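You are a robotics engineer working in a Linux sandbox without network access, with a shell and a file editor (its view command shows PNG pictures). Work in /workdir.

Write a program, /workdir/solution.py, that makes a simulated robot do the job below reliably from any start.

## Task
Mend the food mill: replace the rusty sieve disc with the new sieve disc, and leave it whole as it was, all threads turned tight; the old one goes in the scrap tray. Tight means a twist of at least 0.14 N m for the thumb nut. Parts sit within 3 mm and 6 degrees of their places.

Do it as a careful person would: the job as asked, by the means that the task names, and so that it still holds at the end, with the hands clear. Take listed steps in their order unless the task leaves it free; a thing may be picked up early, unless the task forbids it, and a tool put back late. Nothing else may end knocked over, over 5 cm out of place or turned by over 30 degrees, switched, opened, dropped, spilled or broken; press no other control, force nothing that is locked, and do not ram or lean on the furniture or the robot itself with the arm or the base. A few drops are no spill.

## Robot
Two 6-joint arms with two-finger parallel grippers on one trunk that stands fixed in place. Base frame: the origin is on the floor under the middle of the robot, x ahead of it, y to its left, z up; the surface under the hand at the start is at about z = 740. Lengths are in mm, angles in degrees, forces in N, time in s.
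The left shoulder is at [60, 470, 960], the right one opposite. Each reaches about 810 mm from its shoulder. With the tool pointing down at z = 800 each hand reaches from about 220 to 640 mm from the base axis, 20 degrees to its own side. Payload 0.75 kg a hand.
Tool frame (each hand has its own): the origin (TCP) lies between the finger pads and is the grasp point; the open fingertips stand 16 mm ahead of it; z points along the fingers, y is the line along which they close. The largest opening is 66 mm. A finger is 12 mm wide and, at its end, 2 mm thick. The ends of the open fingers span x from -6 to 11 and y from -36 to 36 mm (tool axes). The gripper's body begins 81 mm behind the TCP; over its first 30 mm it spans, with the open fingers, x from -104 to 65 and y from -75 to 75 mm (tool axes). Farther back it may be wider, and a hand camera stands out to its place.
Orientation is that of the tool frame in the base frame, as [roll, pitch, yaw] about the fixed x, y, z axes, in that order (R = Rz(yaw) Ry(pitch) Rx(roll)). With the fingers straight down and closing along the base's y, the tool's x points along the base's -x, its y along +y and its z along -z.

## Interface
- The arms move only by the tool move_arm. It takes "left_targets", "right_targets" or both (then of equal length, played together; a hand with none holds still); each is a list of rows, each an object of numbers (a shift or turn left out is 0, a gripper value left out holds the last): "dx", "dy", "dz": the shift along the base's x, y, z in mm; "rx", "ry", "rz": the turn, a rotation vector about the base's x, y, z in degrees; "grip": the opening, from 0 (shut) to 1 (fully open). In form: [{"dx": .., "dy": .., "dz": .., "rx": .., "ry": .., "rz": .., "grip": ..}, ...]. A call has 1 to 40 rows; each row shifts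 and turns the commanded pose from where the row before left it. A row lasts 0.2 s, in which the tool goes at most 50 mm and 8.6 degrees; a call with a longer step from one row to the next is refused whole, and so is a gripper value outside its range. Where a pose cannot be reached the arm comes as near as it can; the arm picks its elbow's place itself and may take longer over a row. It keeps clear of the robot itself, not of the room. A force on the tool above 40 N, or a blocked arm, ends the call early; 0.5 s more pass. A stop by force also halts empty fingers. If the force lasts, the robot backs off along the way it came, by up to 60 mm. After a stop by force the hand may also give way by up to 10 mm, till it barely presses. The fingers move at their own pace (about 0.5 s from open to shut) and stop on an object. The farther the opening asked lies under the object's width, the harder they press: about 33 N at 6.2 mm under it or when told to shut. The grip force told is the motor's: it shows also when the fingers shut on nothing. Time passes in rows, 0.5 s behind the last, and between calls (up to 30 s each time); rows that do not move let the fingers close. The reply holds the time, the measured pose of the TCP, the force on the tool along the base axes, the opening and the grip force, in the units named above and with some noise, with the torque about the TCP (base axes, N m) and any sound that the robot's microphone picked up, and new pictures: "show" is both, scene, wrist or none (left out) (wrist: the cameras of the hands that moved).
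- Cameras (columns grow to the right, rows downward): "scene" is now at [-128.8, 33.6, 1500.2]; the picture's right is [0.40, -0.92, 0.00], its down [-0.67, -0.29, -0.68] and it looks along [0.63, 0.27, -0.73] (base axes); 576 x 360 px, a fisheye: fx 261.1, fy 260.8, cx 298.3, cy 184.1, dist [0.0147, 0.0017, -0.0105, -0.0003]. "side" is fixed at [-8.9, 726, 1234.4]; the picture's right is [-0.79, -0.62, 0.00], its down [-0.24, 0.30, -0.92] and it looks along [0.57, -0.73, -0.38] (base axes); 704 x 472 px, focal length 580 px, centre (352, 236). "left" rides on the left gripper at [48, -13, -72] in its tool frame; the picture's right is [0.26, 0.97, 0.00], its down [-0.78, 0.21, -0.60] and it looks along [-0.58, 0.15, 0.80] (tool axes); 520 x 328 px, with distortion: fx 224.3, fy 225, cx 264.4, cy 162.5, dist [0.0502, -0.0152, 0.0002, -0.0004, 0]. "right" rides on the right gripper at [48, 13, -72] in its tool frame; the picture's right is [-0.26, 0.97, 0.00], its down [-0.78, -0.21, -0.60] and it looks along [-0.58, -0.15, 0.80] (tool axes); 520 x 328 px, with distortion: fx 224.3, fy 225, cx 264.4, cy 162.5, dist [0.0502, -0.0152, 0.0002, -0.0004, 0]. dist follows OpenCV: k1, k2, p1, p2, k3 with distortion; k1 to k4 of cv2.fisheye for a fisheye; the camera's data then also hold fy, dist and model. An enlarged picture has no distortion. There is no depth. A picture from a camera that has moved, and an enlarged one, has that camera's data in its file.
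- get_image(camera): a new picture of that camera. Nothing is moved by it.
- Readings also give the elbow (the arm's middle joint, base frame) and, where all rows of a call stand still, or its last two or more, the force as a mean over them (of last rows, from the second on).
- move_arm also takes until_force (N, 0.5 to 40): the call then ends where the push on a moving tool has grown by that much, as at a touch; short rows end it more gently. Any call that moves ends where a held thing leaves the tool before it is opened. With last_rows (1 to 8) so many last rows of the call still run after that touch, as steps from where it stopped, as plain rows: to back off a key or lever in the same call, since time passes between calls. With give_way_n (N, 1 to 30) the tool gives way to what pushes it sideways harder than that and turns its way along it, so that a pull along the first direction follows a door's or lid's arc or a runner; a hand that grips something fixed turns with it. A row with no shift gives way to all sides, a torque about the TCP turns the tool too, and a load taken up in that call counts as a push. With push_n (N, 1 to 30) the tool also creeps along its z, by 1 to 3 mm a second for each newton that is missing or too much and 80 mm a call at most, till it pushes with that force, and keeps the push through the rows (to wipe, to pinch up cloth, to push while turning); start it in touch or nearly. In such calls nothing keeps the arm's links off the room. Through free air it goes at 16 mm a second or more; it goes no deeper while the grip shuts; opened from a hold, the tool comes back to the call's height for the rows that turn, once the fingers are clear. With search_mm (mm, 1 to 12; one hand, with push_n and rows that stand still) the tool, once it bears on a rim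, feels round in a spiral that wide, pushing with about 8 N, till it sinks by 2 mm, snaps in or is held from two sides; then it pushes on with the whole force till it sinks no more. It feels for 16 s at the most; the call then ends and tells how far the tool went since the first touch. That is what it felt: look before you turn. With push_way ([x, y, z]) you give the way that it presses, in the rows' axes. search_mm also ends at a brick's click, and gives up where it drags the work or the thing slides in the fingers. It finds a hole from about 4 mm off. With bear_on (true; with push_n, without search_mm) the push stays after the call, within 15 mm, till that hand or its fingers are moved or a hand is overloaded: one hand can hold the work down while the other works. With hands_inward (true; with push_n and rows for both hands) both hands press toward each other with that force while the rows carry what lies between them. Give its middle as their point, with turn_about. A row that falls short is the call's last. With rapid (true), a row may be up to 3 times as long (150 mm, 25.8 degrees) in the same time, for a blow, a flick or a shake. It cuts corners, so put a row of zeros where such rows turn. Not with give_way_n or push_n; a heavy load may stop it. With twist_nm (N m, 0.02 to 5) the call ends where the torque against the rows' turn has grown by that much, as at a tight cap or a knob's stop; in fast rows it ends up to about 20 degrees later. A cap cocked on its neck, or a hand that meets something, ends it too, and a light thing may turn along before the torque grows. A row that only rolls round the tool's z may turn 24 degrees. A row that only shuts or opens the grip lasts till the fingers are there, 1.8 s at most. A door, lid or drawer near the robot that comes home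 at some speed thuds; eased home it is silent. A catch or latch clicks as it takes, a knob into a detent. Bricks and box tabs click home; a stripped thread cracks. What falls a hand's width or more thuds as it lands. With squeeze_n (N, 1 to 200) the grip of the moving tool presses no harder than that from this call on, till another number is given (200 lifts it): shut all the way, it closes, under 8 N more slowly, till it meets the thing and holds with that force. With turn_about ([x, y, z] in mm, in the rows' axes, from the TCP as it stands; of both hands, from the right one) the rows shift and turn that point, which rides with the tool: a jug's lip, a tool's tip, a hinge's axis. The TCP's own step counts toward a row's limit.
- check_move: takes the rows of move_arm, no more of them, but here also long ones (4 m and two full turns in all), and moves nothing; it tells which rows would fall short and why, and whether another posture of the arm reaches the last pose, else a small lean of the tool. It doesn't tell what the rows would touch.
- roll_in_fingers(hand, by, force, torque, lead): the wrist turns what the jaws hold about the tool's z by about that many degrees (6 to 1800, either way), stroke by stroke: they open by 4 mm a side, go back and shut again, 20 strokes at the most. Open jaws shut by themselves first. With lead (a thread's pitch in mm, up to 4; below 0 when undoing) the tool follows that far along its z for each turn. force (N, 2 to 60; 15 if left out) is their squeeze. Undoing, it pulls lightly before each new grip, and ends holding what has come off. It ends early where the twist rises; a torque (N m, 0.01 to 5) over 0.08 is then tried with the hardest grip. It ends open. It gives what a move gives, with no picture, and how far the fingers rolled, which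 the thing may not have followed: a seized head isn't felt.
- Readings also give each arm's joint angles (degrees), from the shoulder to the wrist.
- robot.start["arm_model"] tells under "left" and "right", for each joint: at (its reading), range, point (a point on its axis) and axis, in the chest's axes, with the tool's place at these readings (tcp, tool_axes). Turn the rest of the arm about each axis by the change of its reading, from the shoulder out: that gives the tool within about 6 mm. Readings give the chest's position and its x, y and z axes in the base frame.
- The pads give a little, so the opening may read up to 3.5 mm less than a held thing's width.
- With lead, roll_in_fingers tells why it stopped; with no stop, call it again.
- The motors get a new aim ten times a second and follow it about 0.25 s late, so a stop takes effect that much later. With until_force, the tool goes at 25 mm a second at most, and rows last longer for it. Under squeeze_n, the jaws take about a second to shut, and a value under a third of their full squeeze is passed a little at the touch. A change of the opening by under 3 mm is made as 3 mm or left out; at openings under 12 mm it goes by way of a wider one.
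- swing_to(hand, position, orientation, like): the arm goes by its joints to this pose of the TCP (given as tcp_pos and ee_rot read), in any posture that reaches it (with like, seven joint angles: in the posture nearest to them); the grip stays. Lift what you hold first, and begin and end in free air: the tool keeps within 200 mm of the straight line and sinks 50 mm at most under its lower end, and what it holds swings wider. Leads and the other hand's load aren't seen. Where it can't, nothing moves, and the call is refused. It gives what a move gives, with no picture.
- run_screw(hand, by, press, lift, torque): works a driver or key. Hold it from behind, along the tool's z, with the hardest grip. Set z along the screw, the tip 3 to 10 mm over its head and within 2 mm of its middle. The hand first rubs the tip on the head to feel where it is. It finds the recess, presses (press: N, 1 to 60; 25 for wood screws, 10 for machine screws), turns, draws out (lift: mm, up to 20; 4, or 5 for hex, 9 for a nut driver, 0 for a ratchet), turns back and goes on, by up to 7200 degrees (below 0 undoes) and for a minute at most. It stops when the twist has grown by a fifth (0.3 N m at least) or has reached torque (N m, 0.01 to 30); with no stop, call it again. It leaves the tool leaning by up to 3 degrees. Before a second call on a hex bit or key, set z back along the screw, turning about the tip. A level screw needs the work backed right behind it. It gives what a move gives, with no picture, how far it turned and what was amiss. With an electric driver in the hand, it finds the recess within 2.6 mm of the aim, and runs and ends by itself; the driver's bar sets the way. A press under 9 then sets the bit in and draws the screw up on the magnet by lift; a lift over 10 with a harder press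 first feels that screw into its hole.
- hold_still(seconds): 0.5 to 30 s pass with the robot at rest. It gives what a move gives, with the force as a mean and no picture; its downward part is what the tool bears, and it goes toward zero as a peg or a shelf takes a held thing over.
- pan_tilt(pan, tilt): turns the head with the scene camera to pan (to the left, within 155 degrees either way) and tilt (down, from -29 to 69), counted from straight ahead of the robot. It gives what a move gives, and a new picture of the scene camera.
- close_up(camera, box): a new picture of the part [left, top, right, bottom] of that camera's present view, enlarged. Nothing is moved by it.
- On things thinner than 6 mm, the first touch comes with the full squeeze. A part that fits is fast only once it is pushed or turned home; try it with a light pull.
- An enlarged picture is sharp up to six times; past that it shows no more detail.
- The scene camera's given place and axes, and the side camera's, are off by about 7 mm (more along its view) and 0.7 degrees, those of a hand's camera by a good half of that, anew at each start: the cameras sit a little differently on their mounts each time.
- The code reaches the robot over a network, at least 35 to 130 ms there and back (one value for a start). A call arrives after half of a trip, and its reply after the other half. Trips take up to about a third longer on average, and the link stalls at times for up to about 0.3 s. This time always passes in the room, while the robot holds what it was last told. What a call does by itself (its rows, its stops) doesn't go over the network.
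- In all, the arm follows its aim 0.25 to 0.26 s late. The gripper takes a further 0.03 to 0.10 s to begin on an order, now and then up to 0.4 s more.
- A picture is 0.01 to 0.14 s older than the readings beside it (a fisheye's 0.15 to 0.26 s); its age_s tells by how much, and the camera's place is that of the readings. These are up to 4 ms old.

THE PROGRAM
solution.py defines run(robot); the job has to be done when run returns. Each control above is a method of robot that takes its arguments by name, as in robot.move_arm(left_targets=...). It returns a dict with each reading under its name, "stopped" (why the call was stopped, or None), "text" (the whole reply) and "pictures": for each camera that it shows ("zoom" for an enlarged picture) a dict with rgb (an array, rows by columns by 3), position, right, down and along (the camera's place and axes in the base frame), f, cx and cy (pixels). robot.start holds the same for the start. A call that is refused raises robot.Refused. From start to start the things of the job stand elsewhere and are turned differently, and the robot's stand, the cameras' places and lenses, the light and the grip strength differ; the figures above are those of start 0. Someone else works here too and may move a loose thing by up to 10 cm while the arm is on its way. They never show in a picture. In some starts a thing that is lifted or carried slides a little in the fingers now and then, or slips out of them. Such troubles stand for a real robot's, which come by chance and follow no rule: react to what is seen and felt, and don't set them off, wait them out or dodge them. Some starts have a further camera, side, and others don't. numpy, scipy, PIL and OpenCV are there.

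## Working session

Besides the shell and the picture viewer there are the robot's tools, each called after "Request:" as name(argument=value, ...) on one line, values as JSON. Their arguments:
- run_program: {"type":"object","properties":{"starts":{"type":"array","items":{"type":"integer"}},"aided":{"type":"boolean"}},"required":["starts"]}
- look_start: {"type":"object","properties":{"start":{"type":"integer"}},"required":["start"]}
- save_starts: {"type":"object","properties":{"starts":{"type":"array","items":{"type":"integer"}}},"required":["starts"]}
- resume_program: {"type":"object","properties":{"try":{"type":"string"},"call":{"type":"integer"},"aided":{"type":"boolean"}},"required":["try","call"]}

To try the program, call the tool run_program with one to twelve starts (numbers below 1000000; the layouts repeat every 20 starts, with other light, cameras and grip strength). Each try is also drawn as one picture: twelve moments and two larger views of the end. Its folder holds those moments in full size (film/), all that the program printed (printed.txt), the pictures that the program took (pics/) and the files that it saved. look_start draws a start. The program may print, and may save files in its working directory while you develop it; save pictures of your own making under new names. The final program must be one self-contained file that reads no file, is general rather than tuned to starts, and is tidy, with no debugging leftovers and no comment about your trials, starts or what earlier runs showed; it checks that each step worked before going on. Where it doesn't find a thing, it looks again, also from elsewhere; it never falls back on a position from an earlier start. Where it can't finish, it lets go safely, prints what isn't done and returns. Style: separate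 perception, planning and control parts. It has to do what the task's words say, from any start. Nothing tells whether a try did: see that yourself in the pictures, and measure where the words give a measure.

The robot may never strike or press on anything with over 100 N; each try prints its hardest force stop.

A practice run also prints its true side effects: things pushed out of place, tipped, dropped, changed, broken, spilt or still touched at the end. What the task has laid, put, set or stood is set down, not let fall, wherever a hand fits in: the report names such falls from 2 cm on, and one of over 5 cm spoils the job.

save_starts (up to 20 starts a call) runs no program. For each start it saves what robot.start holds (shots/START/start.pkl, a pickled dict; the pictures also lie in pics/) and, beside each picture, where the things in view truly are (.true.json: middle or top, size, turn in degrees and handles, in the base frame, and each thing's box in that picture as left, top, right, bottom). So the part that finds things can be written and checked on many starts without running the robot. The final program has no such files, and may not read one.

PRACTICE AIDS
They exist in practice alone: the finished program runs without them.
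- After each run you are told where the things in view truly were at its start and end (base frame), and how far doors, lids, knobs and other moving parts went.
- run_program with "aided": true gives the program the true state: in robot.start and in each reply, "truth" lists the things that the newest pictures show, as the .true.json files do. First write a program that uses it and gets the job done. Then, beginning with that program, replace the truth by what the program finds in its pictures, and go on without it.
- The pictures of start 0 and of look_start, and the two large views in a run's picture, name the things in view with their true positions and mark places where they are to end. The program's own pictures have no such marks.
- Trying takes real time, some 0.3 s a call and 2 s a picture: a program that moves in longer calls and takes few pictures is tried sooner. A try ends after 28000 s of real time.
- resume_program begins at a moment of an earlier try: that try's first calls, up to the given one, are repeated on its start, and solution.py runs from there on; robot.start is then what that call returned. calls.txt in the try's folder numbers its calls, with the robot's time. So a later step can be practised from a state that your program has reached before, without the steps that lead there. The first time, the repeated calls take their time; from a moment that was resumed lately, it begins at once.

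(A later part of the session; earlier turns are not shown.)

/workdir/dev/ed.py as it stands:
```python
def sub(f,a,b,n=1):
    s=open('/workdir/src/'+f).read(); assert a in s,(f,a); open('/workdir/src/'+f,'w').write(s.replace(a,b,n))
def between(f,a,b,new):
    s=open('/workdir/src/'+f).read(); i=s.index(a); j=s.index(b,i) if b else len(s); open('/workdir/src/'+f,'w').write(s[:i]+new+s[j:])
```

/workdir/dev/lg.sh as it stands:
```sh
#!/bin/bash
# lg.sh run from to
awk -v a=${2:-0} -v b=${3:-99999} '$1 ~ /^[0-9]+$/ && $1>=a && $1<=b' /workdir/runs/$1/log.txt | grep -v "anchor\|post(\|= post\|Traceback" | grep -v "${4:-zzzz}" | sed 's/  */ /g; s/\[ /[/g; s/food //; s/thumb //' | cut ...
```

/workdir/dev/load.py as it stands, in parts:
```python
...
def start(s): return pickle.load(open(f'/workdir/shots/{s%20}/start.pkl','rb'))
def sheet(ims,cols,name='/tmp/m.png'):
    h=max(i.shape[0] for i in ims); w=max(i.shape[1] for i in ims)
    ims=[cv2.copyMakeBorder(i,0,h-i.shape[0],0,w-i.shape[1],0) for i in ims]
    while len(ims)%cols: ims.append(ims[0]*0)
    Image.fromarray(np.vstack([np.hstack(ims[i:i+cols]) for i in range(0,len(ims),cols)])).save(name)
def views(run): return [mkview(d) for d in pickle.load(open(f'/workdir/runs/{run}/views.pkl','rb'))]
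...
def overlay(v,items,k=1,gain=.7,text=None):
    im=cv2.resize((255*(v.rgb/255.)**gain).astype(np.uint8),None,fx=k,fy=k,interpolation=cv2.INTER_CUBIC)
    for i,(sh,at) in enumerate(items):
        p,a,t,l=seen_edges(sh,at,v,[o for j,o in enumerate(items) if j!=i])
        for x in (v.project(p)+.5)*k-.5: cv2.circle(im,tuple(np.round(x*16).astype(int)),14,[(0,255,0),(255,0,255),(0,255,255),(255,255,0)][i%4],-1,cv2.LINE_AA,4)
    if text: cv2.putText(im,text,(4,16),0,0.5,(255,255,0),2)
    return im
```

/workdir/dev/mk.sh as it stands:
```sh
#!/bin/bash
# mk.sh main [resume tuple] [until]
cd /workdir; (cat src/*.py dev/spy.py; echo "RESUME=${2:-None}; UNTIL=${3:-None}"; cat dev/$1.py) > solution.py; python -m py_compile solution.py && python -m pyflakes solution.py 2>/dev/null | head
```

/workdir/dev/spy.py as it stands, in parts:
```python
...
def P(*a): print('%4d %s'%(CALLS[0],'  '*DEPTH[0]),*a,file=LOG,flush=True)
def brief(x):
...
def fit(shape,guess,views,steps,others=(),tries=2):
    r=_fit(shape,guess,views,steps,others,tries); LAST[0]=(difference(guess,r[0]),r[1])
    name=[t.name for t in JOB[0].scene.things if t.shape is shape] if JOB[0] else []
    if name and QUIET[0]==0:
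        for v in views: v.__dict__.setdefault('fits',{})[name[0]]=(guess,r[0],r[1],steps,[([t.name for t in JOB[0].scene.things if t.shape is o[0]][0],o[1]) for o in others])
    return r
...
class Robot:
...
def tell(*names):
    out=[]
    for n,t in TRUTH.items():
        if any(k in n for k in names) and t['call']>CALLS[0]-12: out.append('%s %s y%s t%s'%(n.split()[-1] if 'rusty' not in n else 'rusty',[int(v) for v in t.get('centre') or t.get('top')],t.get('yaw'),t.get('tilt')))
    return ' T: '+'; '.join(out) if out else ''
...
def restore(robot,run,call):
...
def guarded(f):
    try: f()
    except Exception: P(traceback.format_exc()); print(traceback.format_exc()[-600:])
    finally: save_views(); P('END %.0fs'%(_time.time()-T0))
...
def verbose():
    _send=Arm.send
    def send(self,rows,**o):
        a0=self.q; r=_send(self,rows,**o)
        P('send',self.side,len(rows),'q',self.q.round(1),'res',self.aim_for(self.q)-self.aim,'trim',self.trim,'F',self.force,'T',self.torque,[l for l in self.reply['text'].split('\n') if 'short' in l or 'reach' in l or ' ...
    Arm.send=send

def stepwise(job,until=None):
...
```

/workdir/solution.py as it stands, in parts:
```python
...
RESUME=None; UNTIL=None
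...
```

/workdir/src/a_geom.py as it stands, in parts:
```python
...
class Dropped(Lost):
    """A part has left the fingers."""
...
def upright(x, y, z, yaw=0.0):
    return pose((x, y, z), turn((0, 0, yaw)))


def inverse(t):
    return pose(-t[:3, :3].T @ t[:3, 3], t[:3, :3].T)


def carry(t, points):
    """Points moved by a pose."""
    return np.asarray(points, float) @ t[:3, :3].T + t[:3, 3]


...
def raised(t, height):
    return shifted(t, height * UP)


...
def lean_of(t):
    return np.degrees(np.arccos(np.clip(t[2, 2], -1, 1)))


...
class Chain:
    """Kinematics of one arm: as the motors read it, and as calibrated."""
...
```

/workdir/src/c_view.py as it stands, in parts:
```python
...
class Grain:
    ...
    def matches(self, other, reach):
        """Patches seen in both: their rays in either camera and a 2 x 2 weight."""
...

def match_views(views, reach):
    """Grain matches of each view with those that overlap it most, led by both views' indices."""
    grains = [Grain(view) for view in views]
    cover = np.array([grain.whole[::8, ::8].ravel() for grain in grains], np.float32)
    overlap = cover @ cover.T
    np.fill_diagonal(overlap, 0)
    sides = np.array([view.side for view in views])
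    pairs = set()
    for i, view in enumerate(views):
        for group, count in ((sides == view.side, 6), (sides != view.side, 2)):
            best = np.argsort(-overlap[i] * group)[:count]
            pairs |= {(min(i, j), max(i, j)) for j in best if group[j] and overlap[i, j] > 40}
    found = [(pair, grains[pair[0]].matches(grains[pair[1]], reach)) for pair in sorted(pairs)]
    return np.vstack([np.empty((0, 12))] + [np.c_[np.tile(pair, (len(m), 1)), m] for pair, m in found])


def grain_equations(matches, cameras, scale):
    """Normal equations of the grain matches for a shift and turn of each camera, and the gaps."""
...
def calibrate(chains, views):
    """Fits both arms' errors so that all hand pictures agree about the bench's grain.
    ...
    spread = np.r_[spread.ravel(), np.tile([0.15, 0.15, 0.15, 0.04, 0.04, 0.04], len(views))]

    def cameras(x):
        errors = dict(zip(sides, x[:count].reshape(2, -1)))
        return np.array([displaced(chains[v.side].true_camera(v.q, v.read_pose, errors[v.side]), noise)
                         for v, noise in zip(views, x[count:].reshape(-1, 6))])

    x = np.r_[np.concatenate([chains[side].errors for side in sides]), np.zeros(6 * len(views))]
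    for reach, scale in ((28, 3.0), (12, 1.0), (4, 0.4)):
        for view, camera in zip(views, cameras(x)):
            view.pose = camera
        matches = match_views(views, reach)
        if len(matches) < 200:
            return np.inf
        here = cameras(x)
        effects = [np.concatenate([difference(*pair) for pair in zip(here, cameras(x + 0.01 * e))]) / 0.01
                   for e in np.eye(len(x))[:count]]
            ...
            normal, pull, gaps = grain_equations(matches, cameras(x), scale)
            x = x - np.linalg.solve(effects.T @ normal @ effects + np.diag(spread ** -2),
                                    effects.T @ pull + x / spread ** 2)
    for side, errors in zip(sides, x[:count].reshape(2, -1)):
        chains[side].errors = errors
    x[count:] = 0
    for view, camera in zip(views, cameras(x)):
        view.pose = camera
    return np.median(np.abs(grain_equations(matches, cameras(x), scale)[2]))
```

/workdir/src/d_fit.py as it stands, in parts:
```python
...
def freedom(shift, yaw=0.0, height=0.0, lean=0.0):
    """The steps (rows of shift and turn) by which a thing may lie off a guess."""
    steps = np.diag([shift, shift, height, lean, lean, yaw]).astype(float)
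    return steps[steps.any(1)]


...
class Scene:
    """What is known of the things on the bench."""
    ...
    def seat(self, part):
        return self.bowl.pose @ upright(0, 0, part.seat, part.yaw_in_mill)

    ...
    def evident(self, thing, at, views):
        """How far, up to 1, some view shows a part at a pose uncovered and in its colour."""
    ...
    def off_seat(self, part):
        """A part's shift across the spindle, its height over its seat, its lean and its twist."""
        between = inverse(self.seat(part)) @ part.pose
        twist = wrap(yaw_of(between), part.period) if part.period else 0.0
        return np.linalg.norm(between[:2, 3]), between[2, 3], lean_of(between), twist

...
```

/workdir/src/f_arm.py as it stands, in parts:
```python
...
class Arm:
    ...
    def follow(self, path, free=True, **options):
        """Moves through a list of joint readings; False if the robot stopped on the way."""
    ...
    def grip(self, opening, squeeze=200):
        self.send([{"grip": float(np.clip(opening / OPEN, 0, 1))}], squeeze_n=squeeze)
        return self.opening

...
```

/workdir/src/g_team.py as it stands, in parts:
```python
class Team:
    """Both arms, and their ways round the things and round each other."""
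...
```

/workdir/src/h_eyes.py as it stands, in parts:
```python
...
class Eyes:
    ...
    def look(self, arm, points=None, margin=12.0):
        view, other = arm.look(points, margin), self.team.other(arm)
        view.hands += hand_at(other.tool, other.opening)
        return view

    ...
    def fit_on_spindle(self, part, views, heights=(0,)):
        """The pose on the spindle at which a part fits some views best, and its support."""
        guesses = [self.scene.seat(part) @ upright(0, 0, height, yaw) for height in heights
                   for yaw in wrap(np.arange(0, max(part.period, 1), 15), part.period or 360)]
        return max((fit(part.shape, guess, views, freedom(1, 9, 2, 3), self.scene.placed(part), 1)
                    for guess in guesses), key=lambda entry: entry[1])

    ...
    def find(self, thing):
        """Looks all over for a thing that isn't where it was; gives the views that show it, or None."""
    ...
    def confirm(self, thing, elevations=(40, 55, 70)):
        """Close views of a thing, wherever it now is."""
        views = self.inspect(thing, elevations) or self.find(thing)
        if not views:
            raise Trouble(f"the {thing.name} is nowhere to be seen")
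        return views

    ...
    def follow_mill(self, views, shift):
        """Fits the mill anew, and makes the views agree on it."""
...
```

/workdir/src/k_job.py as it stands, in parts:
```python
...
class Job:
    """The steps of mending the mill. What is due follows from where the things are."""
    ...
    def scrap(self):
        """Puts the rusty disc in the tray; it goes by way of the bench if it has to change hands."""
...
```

```bash
cd /workdir/dev; cat > e1.py <<'EOF'
from ed import *
sub('c_view.py','def match_views(views, reach):\n    """Grain matches of each view with those that overlap it most, led by both views\' indices."""',
 'def match_views(views, *reaches):\n    """Grain matches of each view with those that overlap it most, led by both views\' indices.\n\n    The first reach is for views of the same arm, the second for those of different arms.\n    """')
sub('c_view.py','    found = [(pair, grains[pair[0]].matches(grains[pair[1]], reach)) for pair in sorted(pairs)]',
 '    found = [((i, j), grains[i].matches(grains[j], reaches[int(sides[i] != sides[j])])) for i, j in sorted(pairs)]')
sub('c_view.py','for reach, scale in ((28, 3.0), (12, 1.0), (4, 0.4)):','for *reaches, scale in ((28, 28, 3.0), (12, 50, 2.0), (6, 12, 1.0), (4, 4, 0.4)):')
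sub('c_view.py','match_views(views, reach)\n        if len(matches) < 200:','match_views(views, *reaches)\n        if len(matches) < 200:')
sub('c_view.py','''    return np.median(np.abs(grain_equations(matches, cameras(x), scale)[2]))''',
'''    shared = sum(views[i].side != views[j].side for i, j in matches[:, :2].astype(int))
    return np.median(np.abs(grain_equations(matches, cameras(x), scale)[2])) if shared > 20 else np.inf''')
EOF
python e1.py; cat > t_cal.py <<'EOF'
from load import *
import sys
for run in sys.argv[1:]:
  for off in (0,35):
    vs=[v for v in views(run) if v.side and v.call<=56]
    state=pickle.load(open(f'/workdir/runs/{run}/states.pkl','rb'))[0]
    chains={}
    for side,d in zip(('right','left'),state['arms']):
        c=Chain.__new__(Chain); c.__dict__.update(d['chain']); chains[side]=c
    chains['left'].errors=chains['left'].errors.copy(); chains['left'].errors[6]=off
    t=time.time(); r=calibrate(chains,vs); print(run,off,'%.2f %.0fs'%(r,time.time()-t),chains['right'].errors[:11],chains['left'].errors[:11])
EOF
python t_cal.py 034_start4 034_start1 034_start10 034_start12
```

```text
034_start4 0 0.12 10s [-0.    0.48  0.08  5.31  1.36  0.26  0.   -0.    0.08  0.41 -0.49] [ -0.36  -0.29   0.06  -3.5    2.6   -0.39 -22.53   2.34  -0.33   0.31   0.18]
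034_start4 35 0.12 11s [-0.    0.48  0.08  5.31  1.36  0.26  0.   -0.    0.08  0.41 -0.49] [ -0.36  -0.29   0.06  -3.5    2.6   -0.39 -22.53   2.34  -0.32   0.31   0.18]
034_start1 0 0.14 11s [ 0.   -0.14 -0.26 -3.61 -0.03  1.07 -0.    0.   -1.52 -0.33  0.02] [ 0.28  0.27 -0.45  2.42  2.61 -5.63 25.04 -0.58 -0.06 -0.34 -0.05]
034_start1 35 0.14 11s [ 0.   -0.15 -0.26 -3.61 -0.03  1.07 -0.    0.   -1.52 -0.33  0.02] [ 0.28  0.27 -0.45  2.42  2.61 -5.63 25.04 -0.59 -0.06 -0.34 -0.05]
034_start10 0 0.11 11s [-0.    0.21 -0.21  2.77  0.31  1.97  0.   -0.    0.17  0.14 -0.08] [ -1.08  -0.08   0.17   1.07  -1.94   0.24 -18.61   3.54  -0.32  -0.    -0.06]
034_start10 35 0.11 11s [-0.    0.21 -0.21  2.77  0.31  1.97  0.   -0.    0.18  0.14 -0.08] [ -1.08  -0.08   0.17   1.07  -1.94   0.24 -18.61   3.54  -0.32  -0.    -0.06]
034_start12 0 0.13 10s [-0.    0.09  0.05  3.31 -0.51 -0.97  0.   -0.    0.97  0.17 -0.06] [-2.29 -0.22 -0.25  4.38  2.26 -3.75 -8.52  7.73 -0.26 -0.33  0.3 ]
034_start12 35 0.13 10s [-0.    0.09  0.05  3.31 -0.51 -0.97  0.   -0.    0.96  0.17 -0.06] [-2.29 -0.22 -0.25  4.38  2.26 -3.75 -8.52  7.73 -0.26 -0.33  0.3 ]
```

```bash
cd /workdir/dev; cat > m_dbg.py <<'EOF'
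def run(robot):
    robot=Robot(robot); job=JOB[0]=restore(robot,*RESUME[:2]); verbose()
    def go():
        try: job.scrap()
        except Lost as e:
            a=job.team.arms[0]; P(a.reply['text']); P(a.tool); a.look(); P(tell('bowl','rusty'))
    guarded(go)
EOF
./mk.sh m_dbg "('034_start0',279)"
```

```text
(no output)
```

Request:
resume_program(try="034_start0", call=279, aided=true)

```text
start 0: the program ran to its end; ended at 606 s after 33 calls; force stops 0; side effects: none; picture: runs/035_start0/film.png
truly, at the start (base frame, mm): food mill bowl middle [439.0, -46.0, 821.0], turned -48.0 degrees; sieve disc middle [534.0, -342.0, 753.0], turned 177.0 degrees; mill paddle middle [475.0, -92.0, 821.0], turned -48.0 degrees; mill bridge middle [467.0, -83.0, 843.0], turned -48.0 degrees; mill crank middle [468.0, -112.0, 883.0], turned -88.0 degrees; thumb nut middle [467.0, -83.0, 894.0], turned -48.0 degrees; rusty sieve disc middle [467.0, -83.0, 786.0], turned -48.0 degrees; scrap tray top [525.0, 295.0, 744.0], turned -90.0 degrees
truly, at the end (base frame, mm): food mill bowl middle [439.0, -49.0, 821.0], turned -50.0 degrees; sieve disc middle [534.0, -342.0, 753.0], turned 177.0 degrees; mill paddle middle [474.0, -495.0, 784.0], turned -133.0 degrees; mill bridge middle [323.0, -221.0, 751.0], turned -77.0 degrees; mill crank middle [357.0, -389.0, 759.0], turned -167.0 degrees; thumb nut middle [441.0, -264.0, 748.0], turned 162.0 degrees; rusty sieve disc middle [304.0, -21.0, 753.0], turned -6.0 degrees; scrap tray top [525.0, 295.0, 744.0], turned -90.0 degrees; scrap tray middle [525.0, 295.0, 752.0], turned -90.0 degrees; leaflet middle [734.0, 58.0, 873.0], turned -93.0 degrees
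```

```bash
cd /workdir; W=220 dev/lg.sh 035_start0 288 305 'CHECK\|SEATS'
```

```text
 288 refit(mill, [V2], arr) -> True s0.73 d[0.91 0.09 0. 0. 0. -0.1 ] <464.5 -81.3 740.0 y-49.6 l0.0>
 288 refit(rusty disc, [V2], arr) -> True s0.70 d[-0.54 -0.08 -1.04 -0.37 -0.83 -0.16] <463.8 -81.1 771.5 y-49.6 l0.1>
 289 send right 8 q [49.8 39.4 84.2 -28.1 39.4 59.3] res [-0.14 0.02 -0.09 0.39 0.53 -0.49] trim [0.15 -0.03 0.16 -0.15 -0.15 0.09] F [-0.6 -0.5 -0.7] T [-0.02 0.02 -0.03] []
 290 send right 5 q [49.8 39.4 84.1 -28.1 39.2 59.4] res [-0.1 -0.01 -0.05 0.2 0.14 -0.15] trim [0.12 -0.03 0.14 -0.08 -0.05 -0.01] F [1. 0.2 -0.3] T [-0.15 0.05 -0.07] []
 290 settle(right, <460.4 -81.8 809.4 y-169.6 l154.0>) -> 0.77 [-0.35 0.69 -0.24 0.06 -0.24 0.11]
 291 send right 7 q [49.8 40.6 84.1 -29. 38. 60.4] res [-0.1 0.29 -0.29 0.07 0.02 -0.1 ] trim [0.1 -0.03 0.14 -0.04 -0.02 -0.04] F [0.7 0.6 -0.9] T [-0.04 0.02 -0.02] []
 292 send right 5 q [49.9 40.4 84.2 -28.7 38.1 60.2] res [0.03 0.06 -0.19 0.32 0.07 -0.28] trim [0.09 0.09 0.08 -0.02 -0.02 -0.06] F [-1.7 -2.8 -1.4] T [0.09 -0.09 0.07] []
 293 send right 5 q [49.9 40.3 84.2 -29. 38.3 60.6] res [-0.05 -0.03 -0.05 -0.08 0.13 0.19] trim [0.09 0.12 0.05 -0.02 -0.02 -0.06] F [0.6 1.3 -0.8] T [-0.1 0.06 -0.1 ] []
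 294 send right 5 q [49.9 40.4 84.5 -29.3 37.9 60.7] res [0. 0.01 0.15 -0.24 -0.22 0.19] trim [0.08 0.12 0.04 -0.04 0.01 -0.02] F [0.3 0.2 -1.6] T [-0.02 -0.04 0.04] []
 294 settle(right, <460.4 -81.8 801.4 y-169.6 l154.0>) -> 0.41 [-0.11 0.18 0.61 0.05 0.09 -0.01]
 295 send right 1 q [49.9 40.3 84.4 -28.7 38. 60.1] res [-0.04 0. 0.07 0.33 -0.07 -0.44] trim [0.08 0.12 0.06 -0.04 -0.03 -0.02] F [-0.9 -1. -0.5] T [0.06 -0.05 0.11] []
 295 grip(right, 0) -> 19.40 F[-0.9 -1. -0.5]
 296 send right 7 q [49.9 39.3 84.1 -27.9 39.2 59.2] res [-0.02 -0.07 -0.22 0.17 0.23 -0.09] trim [0.08 0.12 0.06 -0.04 -0.03 -0.02] F [0.2 0.6 -0.3] T [-0.03 -0.1 0.01] []
 297 send right 9 q [49.9 37.2 83.2 -26.4 42.1 57.3] res [-0.01 0.2 -0.45 0.24 0.49 -0.04] trim [0.08 0.12 0.06 -0.04 -0.03 -0.02] F [0.1 0.7 -0.4] T [0.01 0.01 -0.05] []
 298 send right 9 q [49.9 35. 82.7 -25.4 44.4 55.6] res [-0.02 0.12 -0.08 -0.14 -0.09 0.05] trim [0.08 0.12 0.06 -0.04 -0.03 -0.02] F [0. 0.9 -0.9] T [-0.01 -0.01 -0.01] []
 299 send right 9 q [49.9 33.1 81.3 -24. 47.5 53.7] res [-0.03 0.14 -0.15 0.09 0.11 -0.13] trim [0.08 0.12 0.06 -0.04 -0.03 -0.02] F [0.2 0.1 -1.6] T [0.06 -0.01 0.01] []
 300 send right 9 q [49.9 31.4 79.6 -22.9 50.8 52.1] res [-0.05 0.12 -0.23 0.13 0.31 -0.1 ] trim [0.08 0.12 0.06 -0.04 -0.03 -0.02] F [-0.9 -1.2 -1.2] T [0.08 -0.08 0.04] []
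 301 send right 9 q [49.9 29.8 77.7 -22. 53.8 50.4] res [-0.08 -0. -0.2 0.07 0.07 -0.29] trim [0.08 0.12 0.06 -0.04 -0.03 -0.02] F [1.6 0.6 -0.4] T [-0.03 0.06 0. ] []
 302 send right 9 q [50. 28.6 75.4 -21. 57.2 49. ] res [-0.06 0.09 -0.13 0.23 0.09 -0.19] trim [0.08 0.12 0.06 -0.04 -0.03 -0.02] F [-1.5 -2.3 -1.5] T [0.07 -0.07 0.04] []
 302 lift(right) -> None F[-1.5 -2.3 -1.5]
 302 = take right T: bowl [439, -49, 821] y-50.0 t0; disc [534, -342, 753] y177.0 t0; rusty [465, -86, 918] y-58.0 t0
 302 lay_aside(right, [300. 0. 740.], function)
 302 put_down(right, <298.0 -20.0 740.0 y2.1 l0.0>)
 303 send right 26 q [62.2 28.2 104.2 -3. 22. 3.2] res [-0.06 -0.29 0.25 -0.08 0.33 0.23] trim [0.08 0.12 0.06 -0.04 -0.03 -0.02] F [0. -1.9 -2.1] T [0.1 -0.03 -0.02] []
 303 feel_grip(right)
 304 refit(rusty disc, [V3], arr) -> True s0.66 d[-0.7 -1.12 -9.13 -0.06 0.34 -0.01] <296.9 -23.3 776.6 y1.9 l0.6>
 304 = feel_grip True 
 305 send right 8 q [62.4 31.8 104.2 -3.7 18.1 3.7] res [0.06 0.02 0.02 0.36 0.05 -0.36] trim [0.07 -0. 0.11 -0.05 0.03 0.03] F [-0.9 0.1 -1. ] T [0.1 -0.08 0.01] []
 305 settle(right, <296.8 -22.0 791.1 y-117.7 l153.8>) -> 0.54 [1.07 -0.12 0.32 0.03 -0.12 -0.13]
```

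```bash
cd /workdir/dev; cat > t_a.py <<'EOF'
from load import *
vs={v.n:v for v in views('034_start0')}
sc=Scene(); sc.bowl.pose=upright(461.3,-85.7,740,-51.9)
ims=[]
for group in ([59,60],[59],[60],[65,66,67,68],[78,79]):
    V=[vs[n] for n in group]
    b,s=fit(sc.bowl.shape,sc.bowl.pose,V,freedom(2,2)); sc.bowl.pose=b
    for h in (0,4):
        at,sup=fit(sc.old.shape,raised(sc.seat(sc.old),h),V,freedom(1,9,2,3),[sc.bowl.placed],1)
        print(group,'%.2f'%s,h,(inverse(b)@at)[:3,3],'%.1f %.2f'%(lean_of(at),sup),sc.evident(sc.old,at,V))
    if len(group)==1: ims.append(overlay(V[0],[(sc.old.shape,sc.seat(sc.old))],k=1.2,gain=1)); ims.append(V[0].rgb)
sheet(ims,2)
EOF
python t_a.py
```

```text
[59, 60] 0.47 0 [-0.12  0.5  32.09] 1.3 0.35 1.0
[59, 60] 0.47 4 [-0.31  0.39 37.28] 1.2 0.35 1.0
[59] 0.65 0 [-0.12 -0.47 32.35] 0.9 0.41 1.0
[59] 0.65 4 [ 0.29 -0.52 35.17] 3.6 0.41 1.0
[60] 0.69 0 [-0.37  0.06 32.71] 1.6 0.43 1.0
[60] 0.69 4 [ 0.27  0.02 35.24] 3.4 0.44 1.0
[65, 66, 67, 68] 0.67 0 [-0.33 -0.06 32.13] 0.6 0.41 1.0
[65, 66, 67, 68] 0.67 4 [ 0.09 -0.26 35.28] 2.9 0.33 1.0
[78, 79] 0.61 0 [-0.22 -0.   32.08] 0.6 0.38 1.0
[78, 79] 0.61 4 [-0.14 -0.32 35.9 ] 4.3 0.37 1.0
```

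View /tmp/m.png

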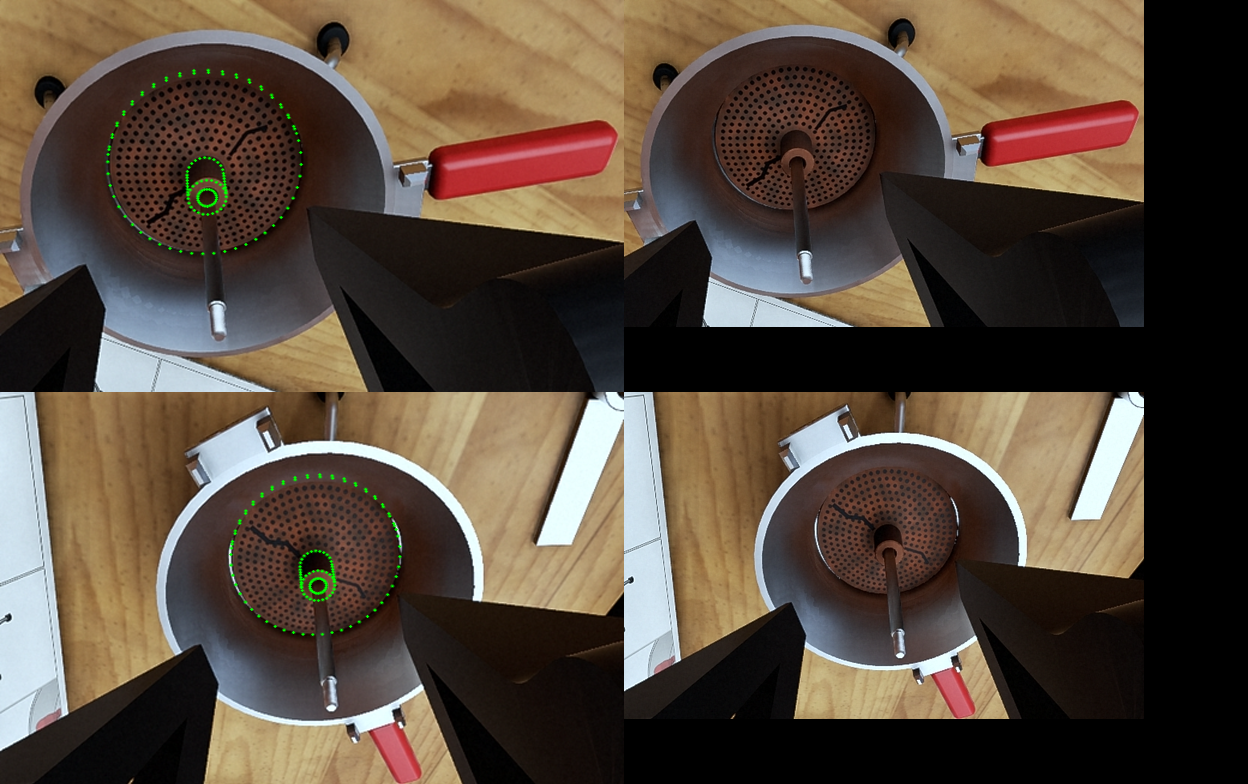

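```bash
cd /workdir/dev; cat > e1.py <<'EOF'
from ed import *
between('h_eyes.py','        part.pose, part.astray = at, True\n','    def find(self','''        part.pose = at
        shift, _, lean, _ = scene.off_seat(part)
        part.in_mill = shift < 4 and lean < 10
        part.astray = not part.in_mill
        return views

    def on_spindle(self, part):
        """Whether a part is still on the spindle; that takes more proof if it was last held near the tip."""
        scene = self.scene
        needed = 0.22 if scene.off_seat(part)[1] < part.gates[0] - 3 else 0.33
        part.pose = scene.seat(part)
        views = self.confirm(scene.bowl, (55, 70))
        self.follow_mill(views, 3)
        part.pose, support = self.fit_on_spindle(part, views, (0, 4, 8, 12))
        part.in_mill = support * scene.evident(part, part.pose, views) > needed
        return part.in_mill

''')
EOF
python e1.py
cat > m_inj.py <<'EOF'
def run(robot):
    robot=Robot(robot); job=JOB[0]=restore(robot,*RESUME[:2]) if RESUME else Job(robot)
    rng=np.random.default_rng(int(abs(robot.start['left_tcp_pos'][0])*10)+SEED); left={p.name:1 for p in job.scene.parts if any(k in p.name for k in WHICH)}
    job.MOST_STEPS=150
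    _travel=Team.travel; _go=Team.go
    def go(self,arm,path):
        part=arm.load
        if part and path and left.get(part.name) and (rng.random()<0.6 or job.scrapped or part is job.scene.old):
            left[part.name]=0
            k=int(len(path)*rng.random()**1.5)
            if k: arm.follow(path[:k])
            P('INJECT',part.name,brief(part.pose),'bowl',brief(job.scene.bowl.pose),k,len(path))
            arm.load=None; arm.grip(part.width+8); robot.hold_still(seconds=1.5); arm.grip(0)
            raise Dropped(part)
        _go(self,arm,path)
    Team.go=go
    _recover=Job.recover
    def recover(self,thing):
        _recover(self,thing); P('FOUND',thing.name,brief(thing.pose),'mid',None if thing.pose is None else carry(thing.pose,(thing.shape.corners.min(0)+thing.shape.corners.max(0))/2),'astray',thing.astray,'in_mill',thing.in_mill,tell(thing.name.split()[0] if 'new' not in thing.name else 'sieve','bowl'))
    Job.recover=recover
    guarded(lambda: stepwise(job,UNTIL))
SEED=0; WHICH=('nut','crank','bridge','paddle','disc')
EOF
./mk.sh m_inj
```

```text
(no output)
```

Request:
run_program(starts=[14,15,16,17,18,19,4,0], aided=true)

```text
start 14: the program ran to its end; ended at 1027 s after 505 calls; force stops 0; side effects: none; picture: runs/036_start14/film.png
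truly, at the start (base frame, mm): food mill bowl middle [437.0, -36.0, 821.0], turned -104.0 degrees; sieve disc middle [412.0, -328.0, 753.0], turned -178.0 degrees; mill paddle middle [419.0, -91.0, 821.0], turned -104.0 degrees; mill bridge middle [422.0, -80.0, 843.0], turned -104.0 degrees; mill crank middle [399.0, -97.0, 883.0], turned -143.0 degrees; thumb nut middle [422.0, -80.0, 894.0], turned -104.0 degrees; rusty sieve disc middle [422.0, -80.0, 786.0], turned -104.0 degrees; scrap tray top [475.0, 245.0, 744.0], turned -90.0 degrees; scrap tray middle [475.0, 245.0, 752.0], turned -90.0 degrees; leaflet middle [714.0, -39.0, 873.0], turned -99.0 degrees
truly, at the end (base frame, mm): food mill bowl middle [436.0, -38.0, 821.0], turned -105.0 degrees; sieve disc middle [412.0, -328.0, 753.0], turned -178.0 degrees; mill paddle middle [506.0, -353.0, 784.0], turned -122.0 degrees; mill bridge middle [472.0, -186.0, 751.0], turned -145.0 degrees; mill crank middle [408.0, -168.0, 752.0], turned -172.0 degrees; thumb nut middle [455.0, -281.0, 748.0], turned -102.0 degrees; rusty sieve disc middle [477.0, 243.0, 757.0], turned 63.0 degrees; scrap tray top [475.0, 245.0, 744.0], turned -90.0 degrees; scrap tray middle [475.0, 245.0, 752.0], turned -90.0 degrees
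File "solution.py", line 2154, in due
    steps += [(not (mended and scene.seated(part)) or self.team.holder(part),
                               ~~~~~~~~~~~~^^^^^^
  File "solution.py", line 1099, in seated
    shift, height, lean, twist = self.off_seat(part)
                                 ~~~~~~~~~~~~~^^^^^^
  File "solution.py", line 1093, in off_seat
    between = inverse(self.seat(part)) @ part.pose
              ~~~~~~~~~~~~~~~~~~~~~~~~~^~~~~~~~~~~
ValueError: matmul: Input operand 1 does not have enough dimensions (has 0, gufunc core with signature (n?,k),(k,m?)->(n?,m?) requires 1)

start 15: the program ran to its end; ended at 1196 s after 561 calls; force stops 0; side effects: none; picture: runs/036_start15/film.png
truly, at the start (base frame, mm): food mill bowl middle [364.0, -108.0, 821.0], turned -88.0 degrees; sieve disc middle [301.0, -399.0, 753.0], turned -35.0 degrees; mill paddle middle [363.0, -166.0, 821.0], turned -88.0 degrees; mill bridge middle [362.0, -154.0, 843.0], turned -88.0 degrees; mill crank middle [345.0, -177.0, 883.0], turned -127.0 degrees; thumb nut middle [362.0, -154.0, 894.0], turned -88.0 degrees; rusty sieve disc middle [362.0, -154.0, 786.0], turned -88.0 degrees; scrap tray top [475.0, 195.0, 744.0], turned -90.0 degrees; scrap tray middle [475.0, 195.0, 752.0], turned -90.0 degrees; leaflet middle [628.0, -137.0, 873.0], turned -94.0 degrees
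truly, at the end (base frame, mm): food mill bowl middle [364.0, -109.0, 821.0], turned -88.0 degrees; sieve disc middle [362.0, -156.0, 786.0], turned -159.0 degrees; mill paddle middle [362.0, -287.0, 753.0], turned -34.0 degrees; mill bridge middle [417.0, -549.0, 751.0], turned -162.0 degrees; mill crank middle [464.0, -425.0, 759.0], turned 125.0 degrees; thumb nut middle [418.0, -338.0, 748.0], turned 155.0 degrees; rusty sieve disc middle [477.0, 194.0, 757.0], turned -48.0 degrees; scrap tray top [475.0, 195.0, 744.0], turned -90.0 degrees; scrap tray middle [475.0, 195.0, 752.0], turned -90.0 degrees
FAILED the paddle has fallen so that it can't be set up ['put on the paddle', 'put on the bridge', 'put on the crank', 'put on the thumb nut', 'turn the thumb nut tight', 'check the mill']

start 16: the program ran to its end; ended at 3692 s after 1858 calls; force stops 100, the hardest at 53 N; side effects: fm bowl is still touched; picture: runs/036_start16/film.png
truly, at the start (base frame, mm): food mill bowl middle [399.0, -139.0, 821.0], turned -80.0 degrees; sieve disc middle [348.0, -442.0, 753.0], turned 75.0 degrees; mill paddle middle [405.0, -197.0, 821.0], turned -80.0 degrees; mill bridge middle [403.0, -185.0, 843.0], turned -80.0 degrees; mill crank middle [389.0, -210.0, 883.0], turned -120.0 degrees; thumb nut middle [403.0, -185.0, 894.0], turned -80.0 degrees; rusty sieve disc middle [403.0, -185.0, 786.0], turned -80.0 degrees; scrap tray top [475.0, 195.0, 744.0], turned -90.0 degrees; scrap tray middle [475.0, 195.0, 752.0], turned -90.0 degrees; leaflet middle [713.0, -160.0, 873.0], turned -101.0 degrees
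truly, at the end (base frame, mm): food mill bowl middle [270.0, -125.0, 822.0], turned -95.0 degrees; sieve disc middle [369.0, -218.0, 753.0], turned 106.0 degrees; mill paddle middle [573.0, -583.0, 784.0], turned -141.0 degrees; mill bridge middle [480.0, -502.0, 751.0], turned -148.0 degrees; mill crank middle [488.0, -428.0, 759.0], turned 139.0 degrees; thumb nut middle [457.0, -325.0, 748.0], turned 130.0 degrees; rusty sieve disc middle [266.0, -177.0, 809.0], turned -106.0 degrees; scrap tray top [475.0, 195.0, 744.0], turned -90.0 degrees; scrap tray middle [475.0, 195.0, 752.0], turned -90.0 degrees
FAILED too much went wrong ['find the rusty disc', 'put the rusty disc in the scrap tray', 'put on the new disc', 'put on the paddle', 'put on the bridge', 'put on the crank', 'put on the thumb nut', 'turn the thumb nut tight', 'check the mill']

start 17: the program ran to its end; ended at 1050 s after 446 calls; force stops 0; side effects: fm sieve old was dropped, not set down; picture: runs/036_start17/film.png
truly, at the start (base frame, mm): food mill bowl middle [348.0, -85.0, 821.0], turned -38.0 degrees; sieve disc middle [463.0, -353.0, 753.0], turned -99.0 degrees; mill paddle middle [391.0, -123.0, 821.0], turned -38.0 degrees; mill bridge middle [382.0, -116.0, 843.0], turned -38.0 degrees; mill crank middle [388.0, -144.0, 883.0], turned -77.0 degrees; thumb nut middle [382.0, -116.0, 894.0], turned -38.0 degrees; rusty sieve disc middle [382.0, -116.0, 786.0], turned -38.0 degrees; scrap tray top [475.0, 245.0, 744.0], turned -90.0 degrees; scrap tray middle [475.0, 245.0, 752.0], turned -90.0 degrees
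truly, at the end (base frame, mm): food mill bowl middle [349.0, -88.0, 821.0], turned -39.0 degrees; sieve disc middle [463.0, -354.0, 753.0], turned -99.0 degrees; mill paddle middle [541.0, -360.0, 785.0], turned -35.0 degrees; mill bridge middle [385.0, -491.0, 751.0], turned -65.0 degrees; mill crank middle [476.0, -417.0, 760.0], turned 133.0 degrees; thumb nut middle [362.0, -290.0, 748.0], turned -98.0 degrees; rusty sieve disc middle [383.0, -120.0, 786.0], turned -36.0 degrees; scrap tray top [475.0, 245.0, 744.0], turned -90.0 degrees; scrap tray middle [475.0, 245.0, 752.0], turned -90.0 degrees
FAILED the rusty disc is nowhere to be seen ['find the rusty disc', 'put the rusty disc in the scrap tray', 'put on the new disc', 'put on the paddle', 'put on the bridge', 'put on the crank', 'put on the thumb nut', 'turn the thumb nut tight', 'check the mill']

start 18: the program ran to its end; ended at 2174 s after 947 calls; force stops 0; side effects: none; picture: runs/036_start18/film.png
truly, at the start (base frame, mm): food mill bowl middle [385.0, -88.0, 821.0], turned -116.0 degrees; sieve disc middle [408.0, -456.0, 753.0], turned 137.0 degrees; mill paddle middle [356.0, -139.0, 821.0], turned -116.0 degrees; mill bridge middle [361.0, -128.0, 843.0], turned -116.0 degrees; mill crank middle [335.0, -140.0, 883.0], turned -156.0 degrees; thumb nut middle [361.0, -128.0, 894.0], turned -116.0 degrees; rusty sieve disc middle [361.0, -128.0, 786.0], turned -116.0 degrees; scrap tray top [475.0, 195.0, 744.0], turned -90.0 degrees; scrap tray middle [475.0, 195.0, 752.0], turned -90.0 degrees; leaflet middle [718.0, -69.0, 873.0], turned -86.0 degrees
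truly, at the end (base frame, mm): food mill bowl middle [422.0, -46.0, 821.0], turned -111.0 degrees; sieve disc middle [402.0, -87.0, 786.0], turned -105.0 degrees; mill paddle middle [391.0, -88.0, 821.0], turned -177.0 degrees; mill bridge middle [403.0, -86.0, 843.0], turned 176.0 degrees; mill crank middle [380.0, -70.0, 883.0], turned 141.0 degrees; thumb nut middle [352.0, 101.0, 748.0], turned 36.0 degrees; rusty sieve disc middle [476.0, 193.0, 757.0], turned -46.0 degrees; scrap tray top [475.0, 195.0, 744.0], turned -90.0 degrees; scrap tray middle [475.0, 195.0, 752.0], turned -90.0 degrees
FAILED the thumb nut is out of reach ['put on the thumb nut', 'turn the thumb nut tight', 'check the mill']

start 19: the program ran to its end; ended at 1011 s after 448 calls; force stops 0; side effects: none; picture: runs/036_start19/film.png
truly, at the start (base frame, mm): food mill bowl middle [438.0, -37.0, 821.0], turned -103.0 degrees; sieve disc middle [334.0, -311.0, 753.0], turned -125.0 degrees; mill paddle middle [421.0, -92.0, 821.0], turned -103.0 degrees; mill bridge middle [424.0, -81.0, 843.0], turned -103.0 degrees; mill crank middle [401.0, -98.0, 883.0], turned -143.0 degrees; thumb nut middle [424.0, -81.0, 894.0], turned -103.0 degrees; rusty sieve disc middle [424.0, -81.0, 786.0], turned -103.0 degrees; scrap tray top [475.0, 295.0, 744.0], turned -90.0 degrees; scrap tray middle [475.0, 295.0, 752.0], turned -90.0 degrees; leaflet middle [714.0, -151.0, 873.0], turned -83.0 degrees
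truly, at the end (base frame, mm): food mill bowl middle [439.0, -39.0, 821.0], turned -104.0 degrees; sieve disc middle [245.0, -350.0, 753.0], turned -127.0 degrees; mill paddle middle [499.0, -516.0, 784.0], turned -123.0 degrees; mill bridge middle [486.0, -354.0, 751.0], turned -136.0 degrees; mill crank middle [470.0, -280.0, 759.0], turned 173.0 degrees; thumb nut middle [510.0, 323.0, 754.0], turned -52.0 degrees; rusty sieve disc middle [476.0, 293.0, 757.0], turned -33.0 degrees; scrap tray top [475.0, 295.0, 744.0], turned -90.0 degrees; scrap tray middle [475.0, 295.0, 752.0], turned -90.0 degrees
File "solution.py", line 2154, in due
    steps += [(not (mended and scene.seated(part)) or self.team.holder(part),
                               ~~~~~~~~~~~~^^^^^^
  File "solution.py", line 1099, in seated
    shift, height, lean, twist = self.off_seat(part)
                                 ~~~~~~~~~~~~~^^^^^^
  File "solution.py", line 1093, in off_seat
    between = inverse(self.seat(part)) @ part.pose
              ~~~~~~~~~~~~~~~~~~~~~~~~~^~~~~~~~~~~
ValueError: matmul: Input operand 1 does not have enough dimensions (has 0, gufunc core with signature (n?,k),(k,m?)->(n?,m?) requires 1)

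start 4: the program ran to its end; ended at 800 s after 357 calls; force stops 0; side effects: fm sieve old was dropped, not set down; picture: runs/036_start4/film.png
truly, at the start (base frame, mm): food mill bowl middle [365.0, 0.0, 821.0], turned -65.0 degrees; sieve disc middle [476.0, -279.0, 753.0], turned -96.0 degrees; mill paddle middle [386.0, -54.0, 821.0], turned -65.0 degrees; mill bridge middle [381.0, -43.0, 843.0], turned -65.0 degrees; mill crank middle [374.0, -71.0, 883.0], turned -105.0 degrees; thumb nut middle [381.0, -43.0, 894.0], turned -65.0 degrees; rusty sieve disc middle [381.0, -43.0, 786.0], turned -65.0 degrees; scrap tray top [425.0, 295.0, 744.0], turned -90.0 degrees; scrap tray middle [425.0, 295.0, 752.0], turned -90.0 degrees
truly, at the end (base frame, mm): food mill bowl middle [365.0, -1.0, 821.0], turned -65.0 degrees; sieve disc middle [476.0, -279.0, 753.0], turned -96.0 degrees; mill paddle middle [499.0, -284.0, 756.0], turned -178.0 degrees; mill bridge middle [471.0, -224.0, 753.0], turned -114.0 degrees; mill crank middle [388.0, -270.0, 759.0], turned -87.0 degrees; thumb nut middle [375.0, -212.0, 748.0], turned -162.0 degrees; rusty sieve disc middle [438.0, 200.0, 771.0], turned 27.0 degrees; scrap tray top [425.0, 295.0, 744.0], turned -90.0 degrees; scrap tray middle [425.0, 295.0, 752.0], turned -90.0 degrees
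FAILED the rusty disc has fallen so that it can't be set up ['put the rusty disc in the scrap tray', 'put on the new disc', 'put on the paddle', 'put on the bridge', 'put on the crank', 'put on the thumb nut', 'turn the thumb nut tight', 'check the mill']

start 0: the program ran to its end; ended at 3966 s after 1662 calls; force stops 1, the hardest at 43 N; side effects: none; picture: runs/036_start0/film.png
truly, at the start (base frame, mm): food mill bowl middle [439.0, -46.0, 821.0], turned -48.0 degrees; sieve disc middle [534.0, -342.0, 753.0], turned 177.0 degrees; mill paddle middle [475.0, -92.0, 821.0], turned -48.0 degrees; mill bridge middle [467.0, -83.0, 843.0], turned -48.0 degrees; mill crank middle [468.0, -112.0, 883.0], turned -88.0 degrees; thumb nut middle [467.0, -83.0, 894.0], turned -48.0 degrees; rusty sieve disc middle [467.0, -83.0, 786.0], turned -48.0 degrees; scrap tray top [525.0, 295.0, 744.0], turned -90.0 degrees
truly, at the end (base frame, mm): food mill bowl middle [479.0, -199.0, 821.0], turned -93.0 degrees; sieve disc middle [534.0, -342.0, 753.0], turned 177.0 degrees; mill paddle middle [470.0, -256.0, 821.0], turned -103.0 degrees; mill bridge middle [473.0, -243.0, 843.0], turned -93.0 degrees; mill crank middle [427.0, -238.0, 806.0], turned -33.0 degrees; thumb nut middle [403.0, -312.0, 748.0], turned 87.0 degrees; rusty sieve disc middle [473.0, -245.0, 786.0], turned -93.0 degrees; scrap tray top [525.0, 295.0, 744.0], turned -90.0 degrees; scrap tray middle [525.0, 295.0, 752.0], turned -90.0 degrees
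FAILED too much went wrong ['find the crank', 'take the crank out of the bowl', 'take off the paddle', 'put the rusty disc in the scrap tray', 'put on the new disc', 'put on the paddle', 'put on the bridge', 'put on the crank', 'put on the thumb nut', 'turn the thumb nut tight', 'check the mill']
```

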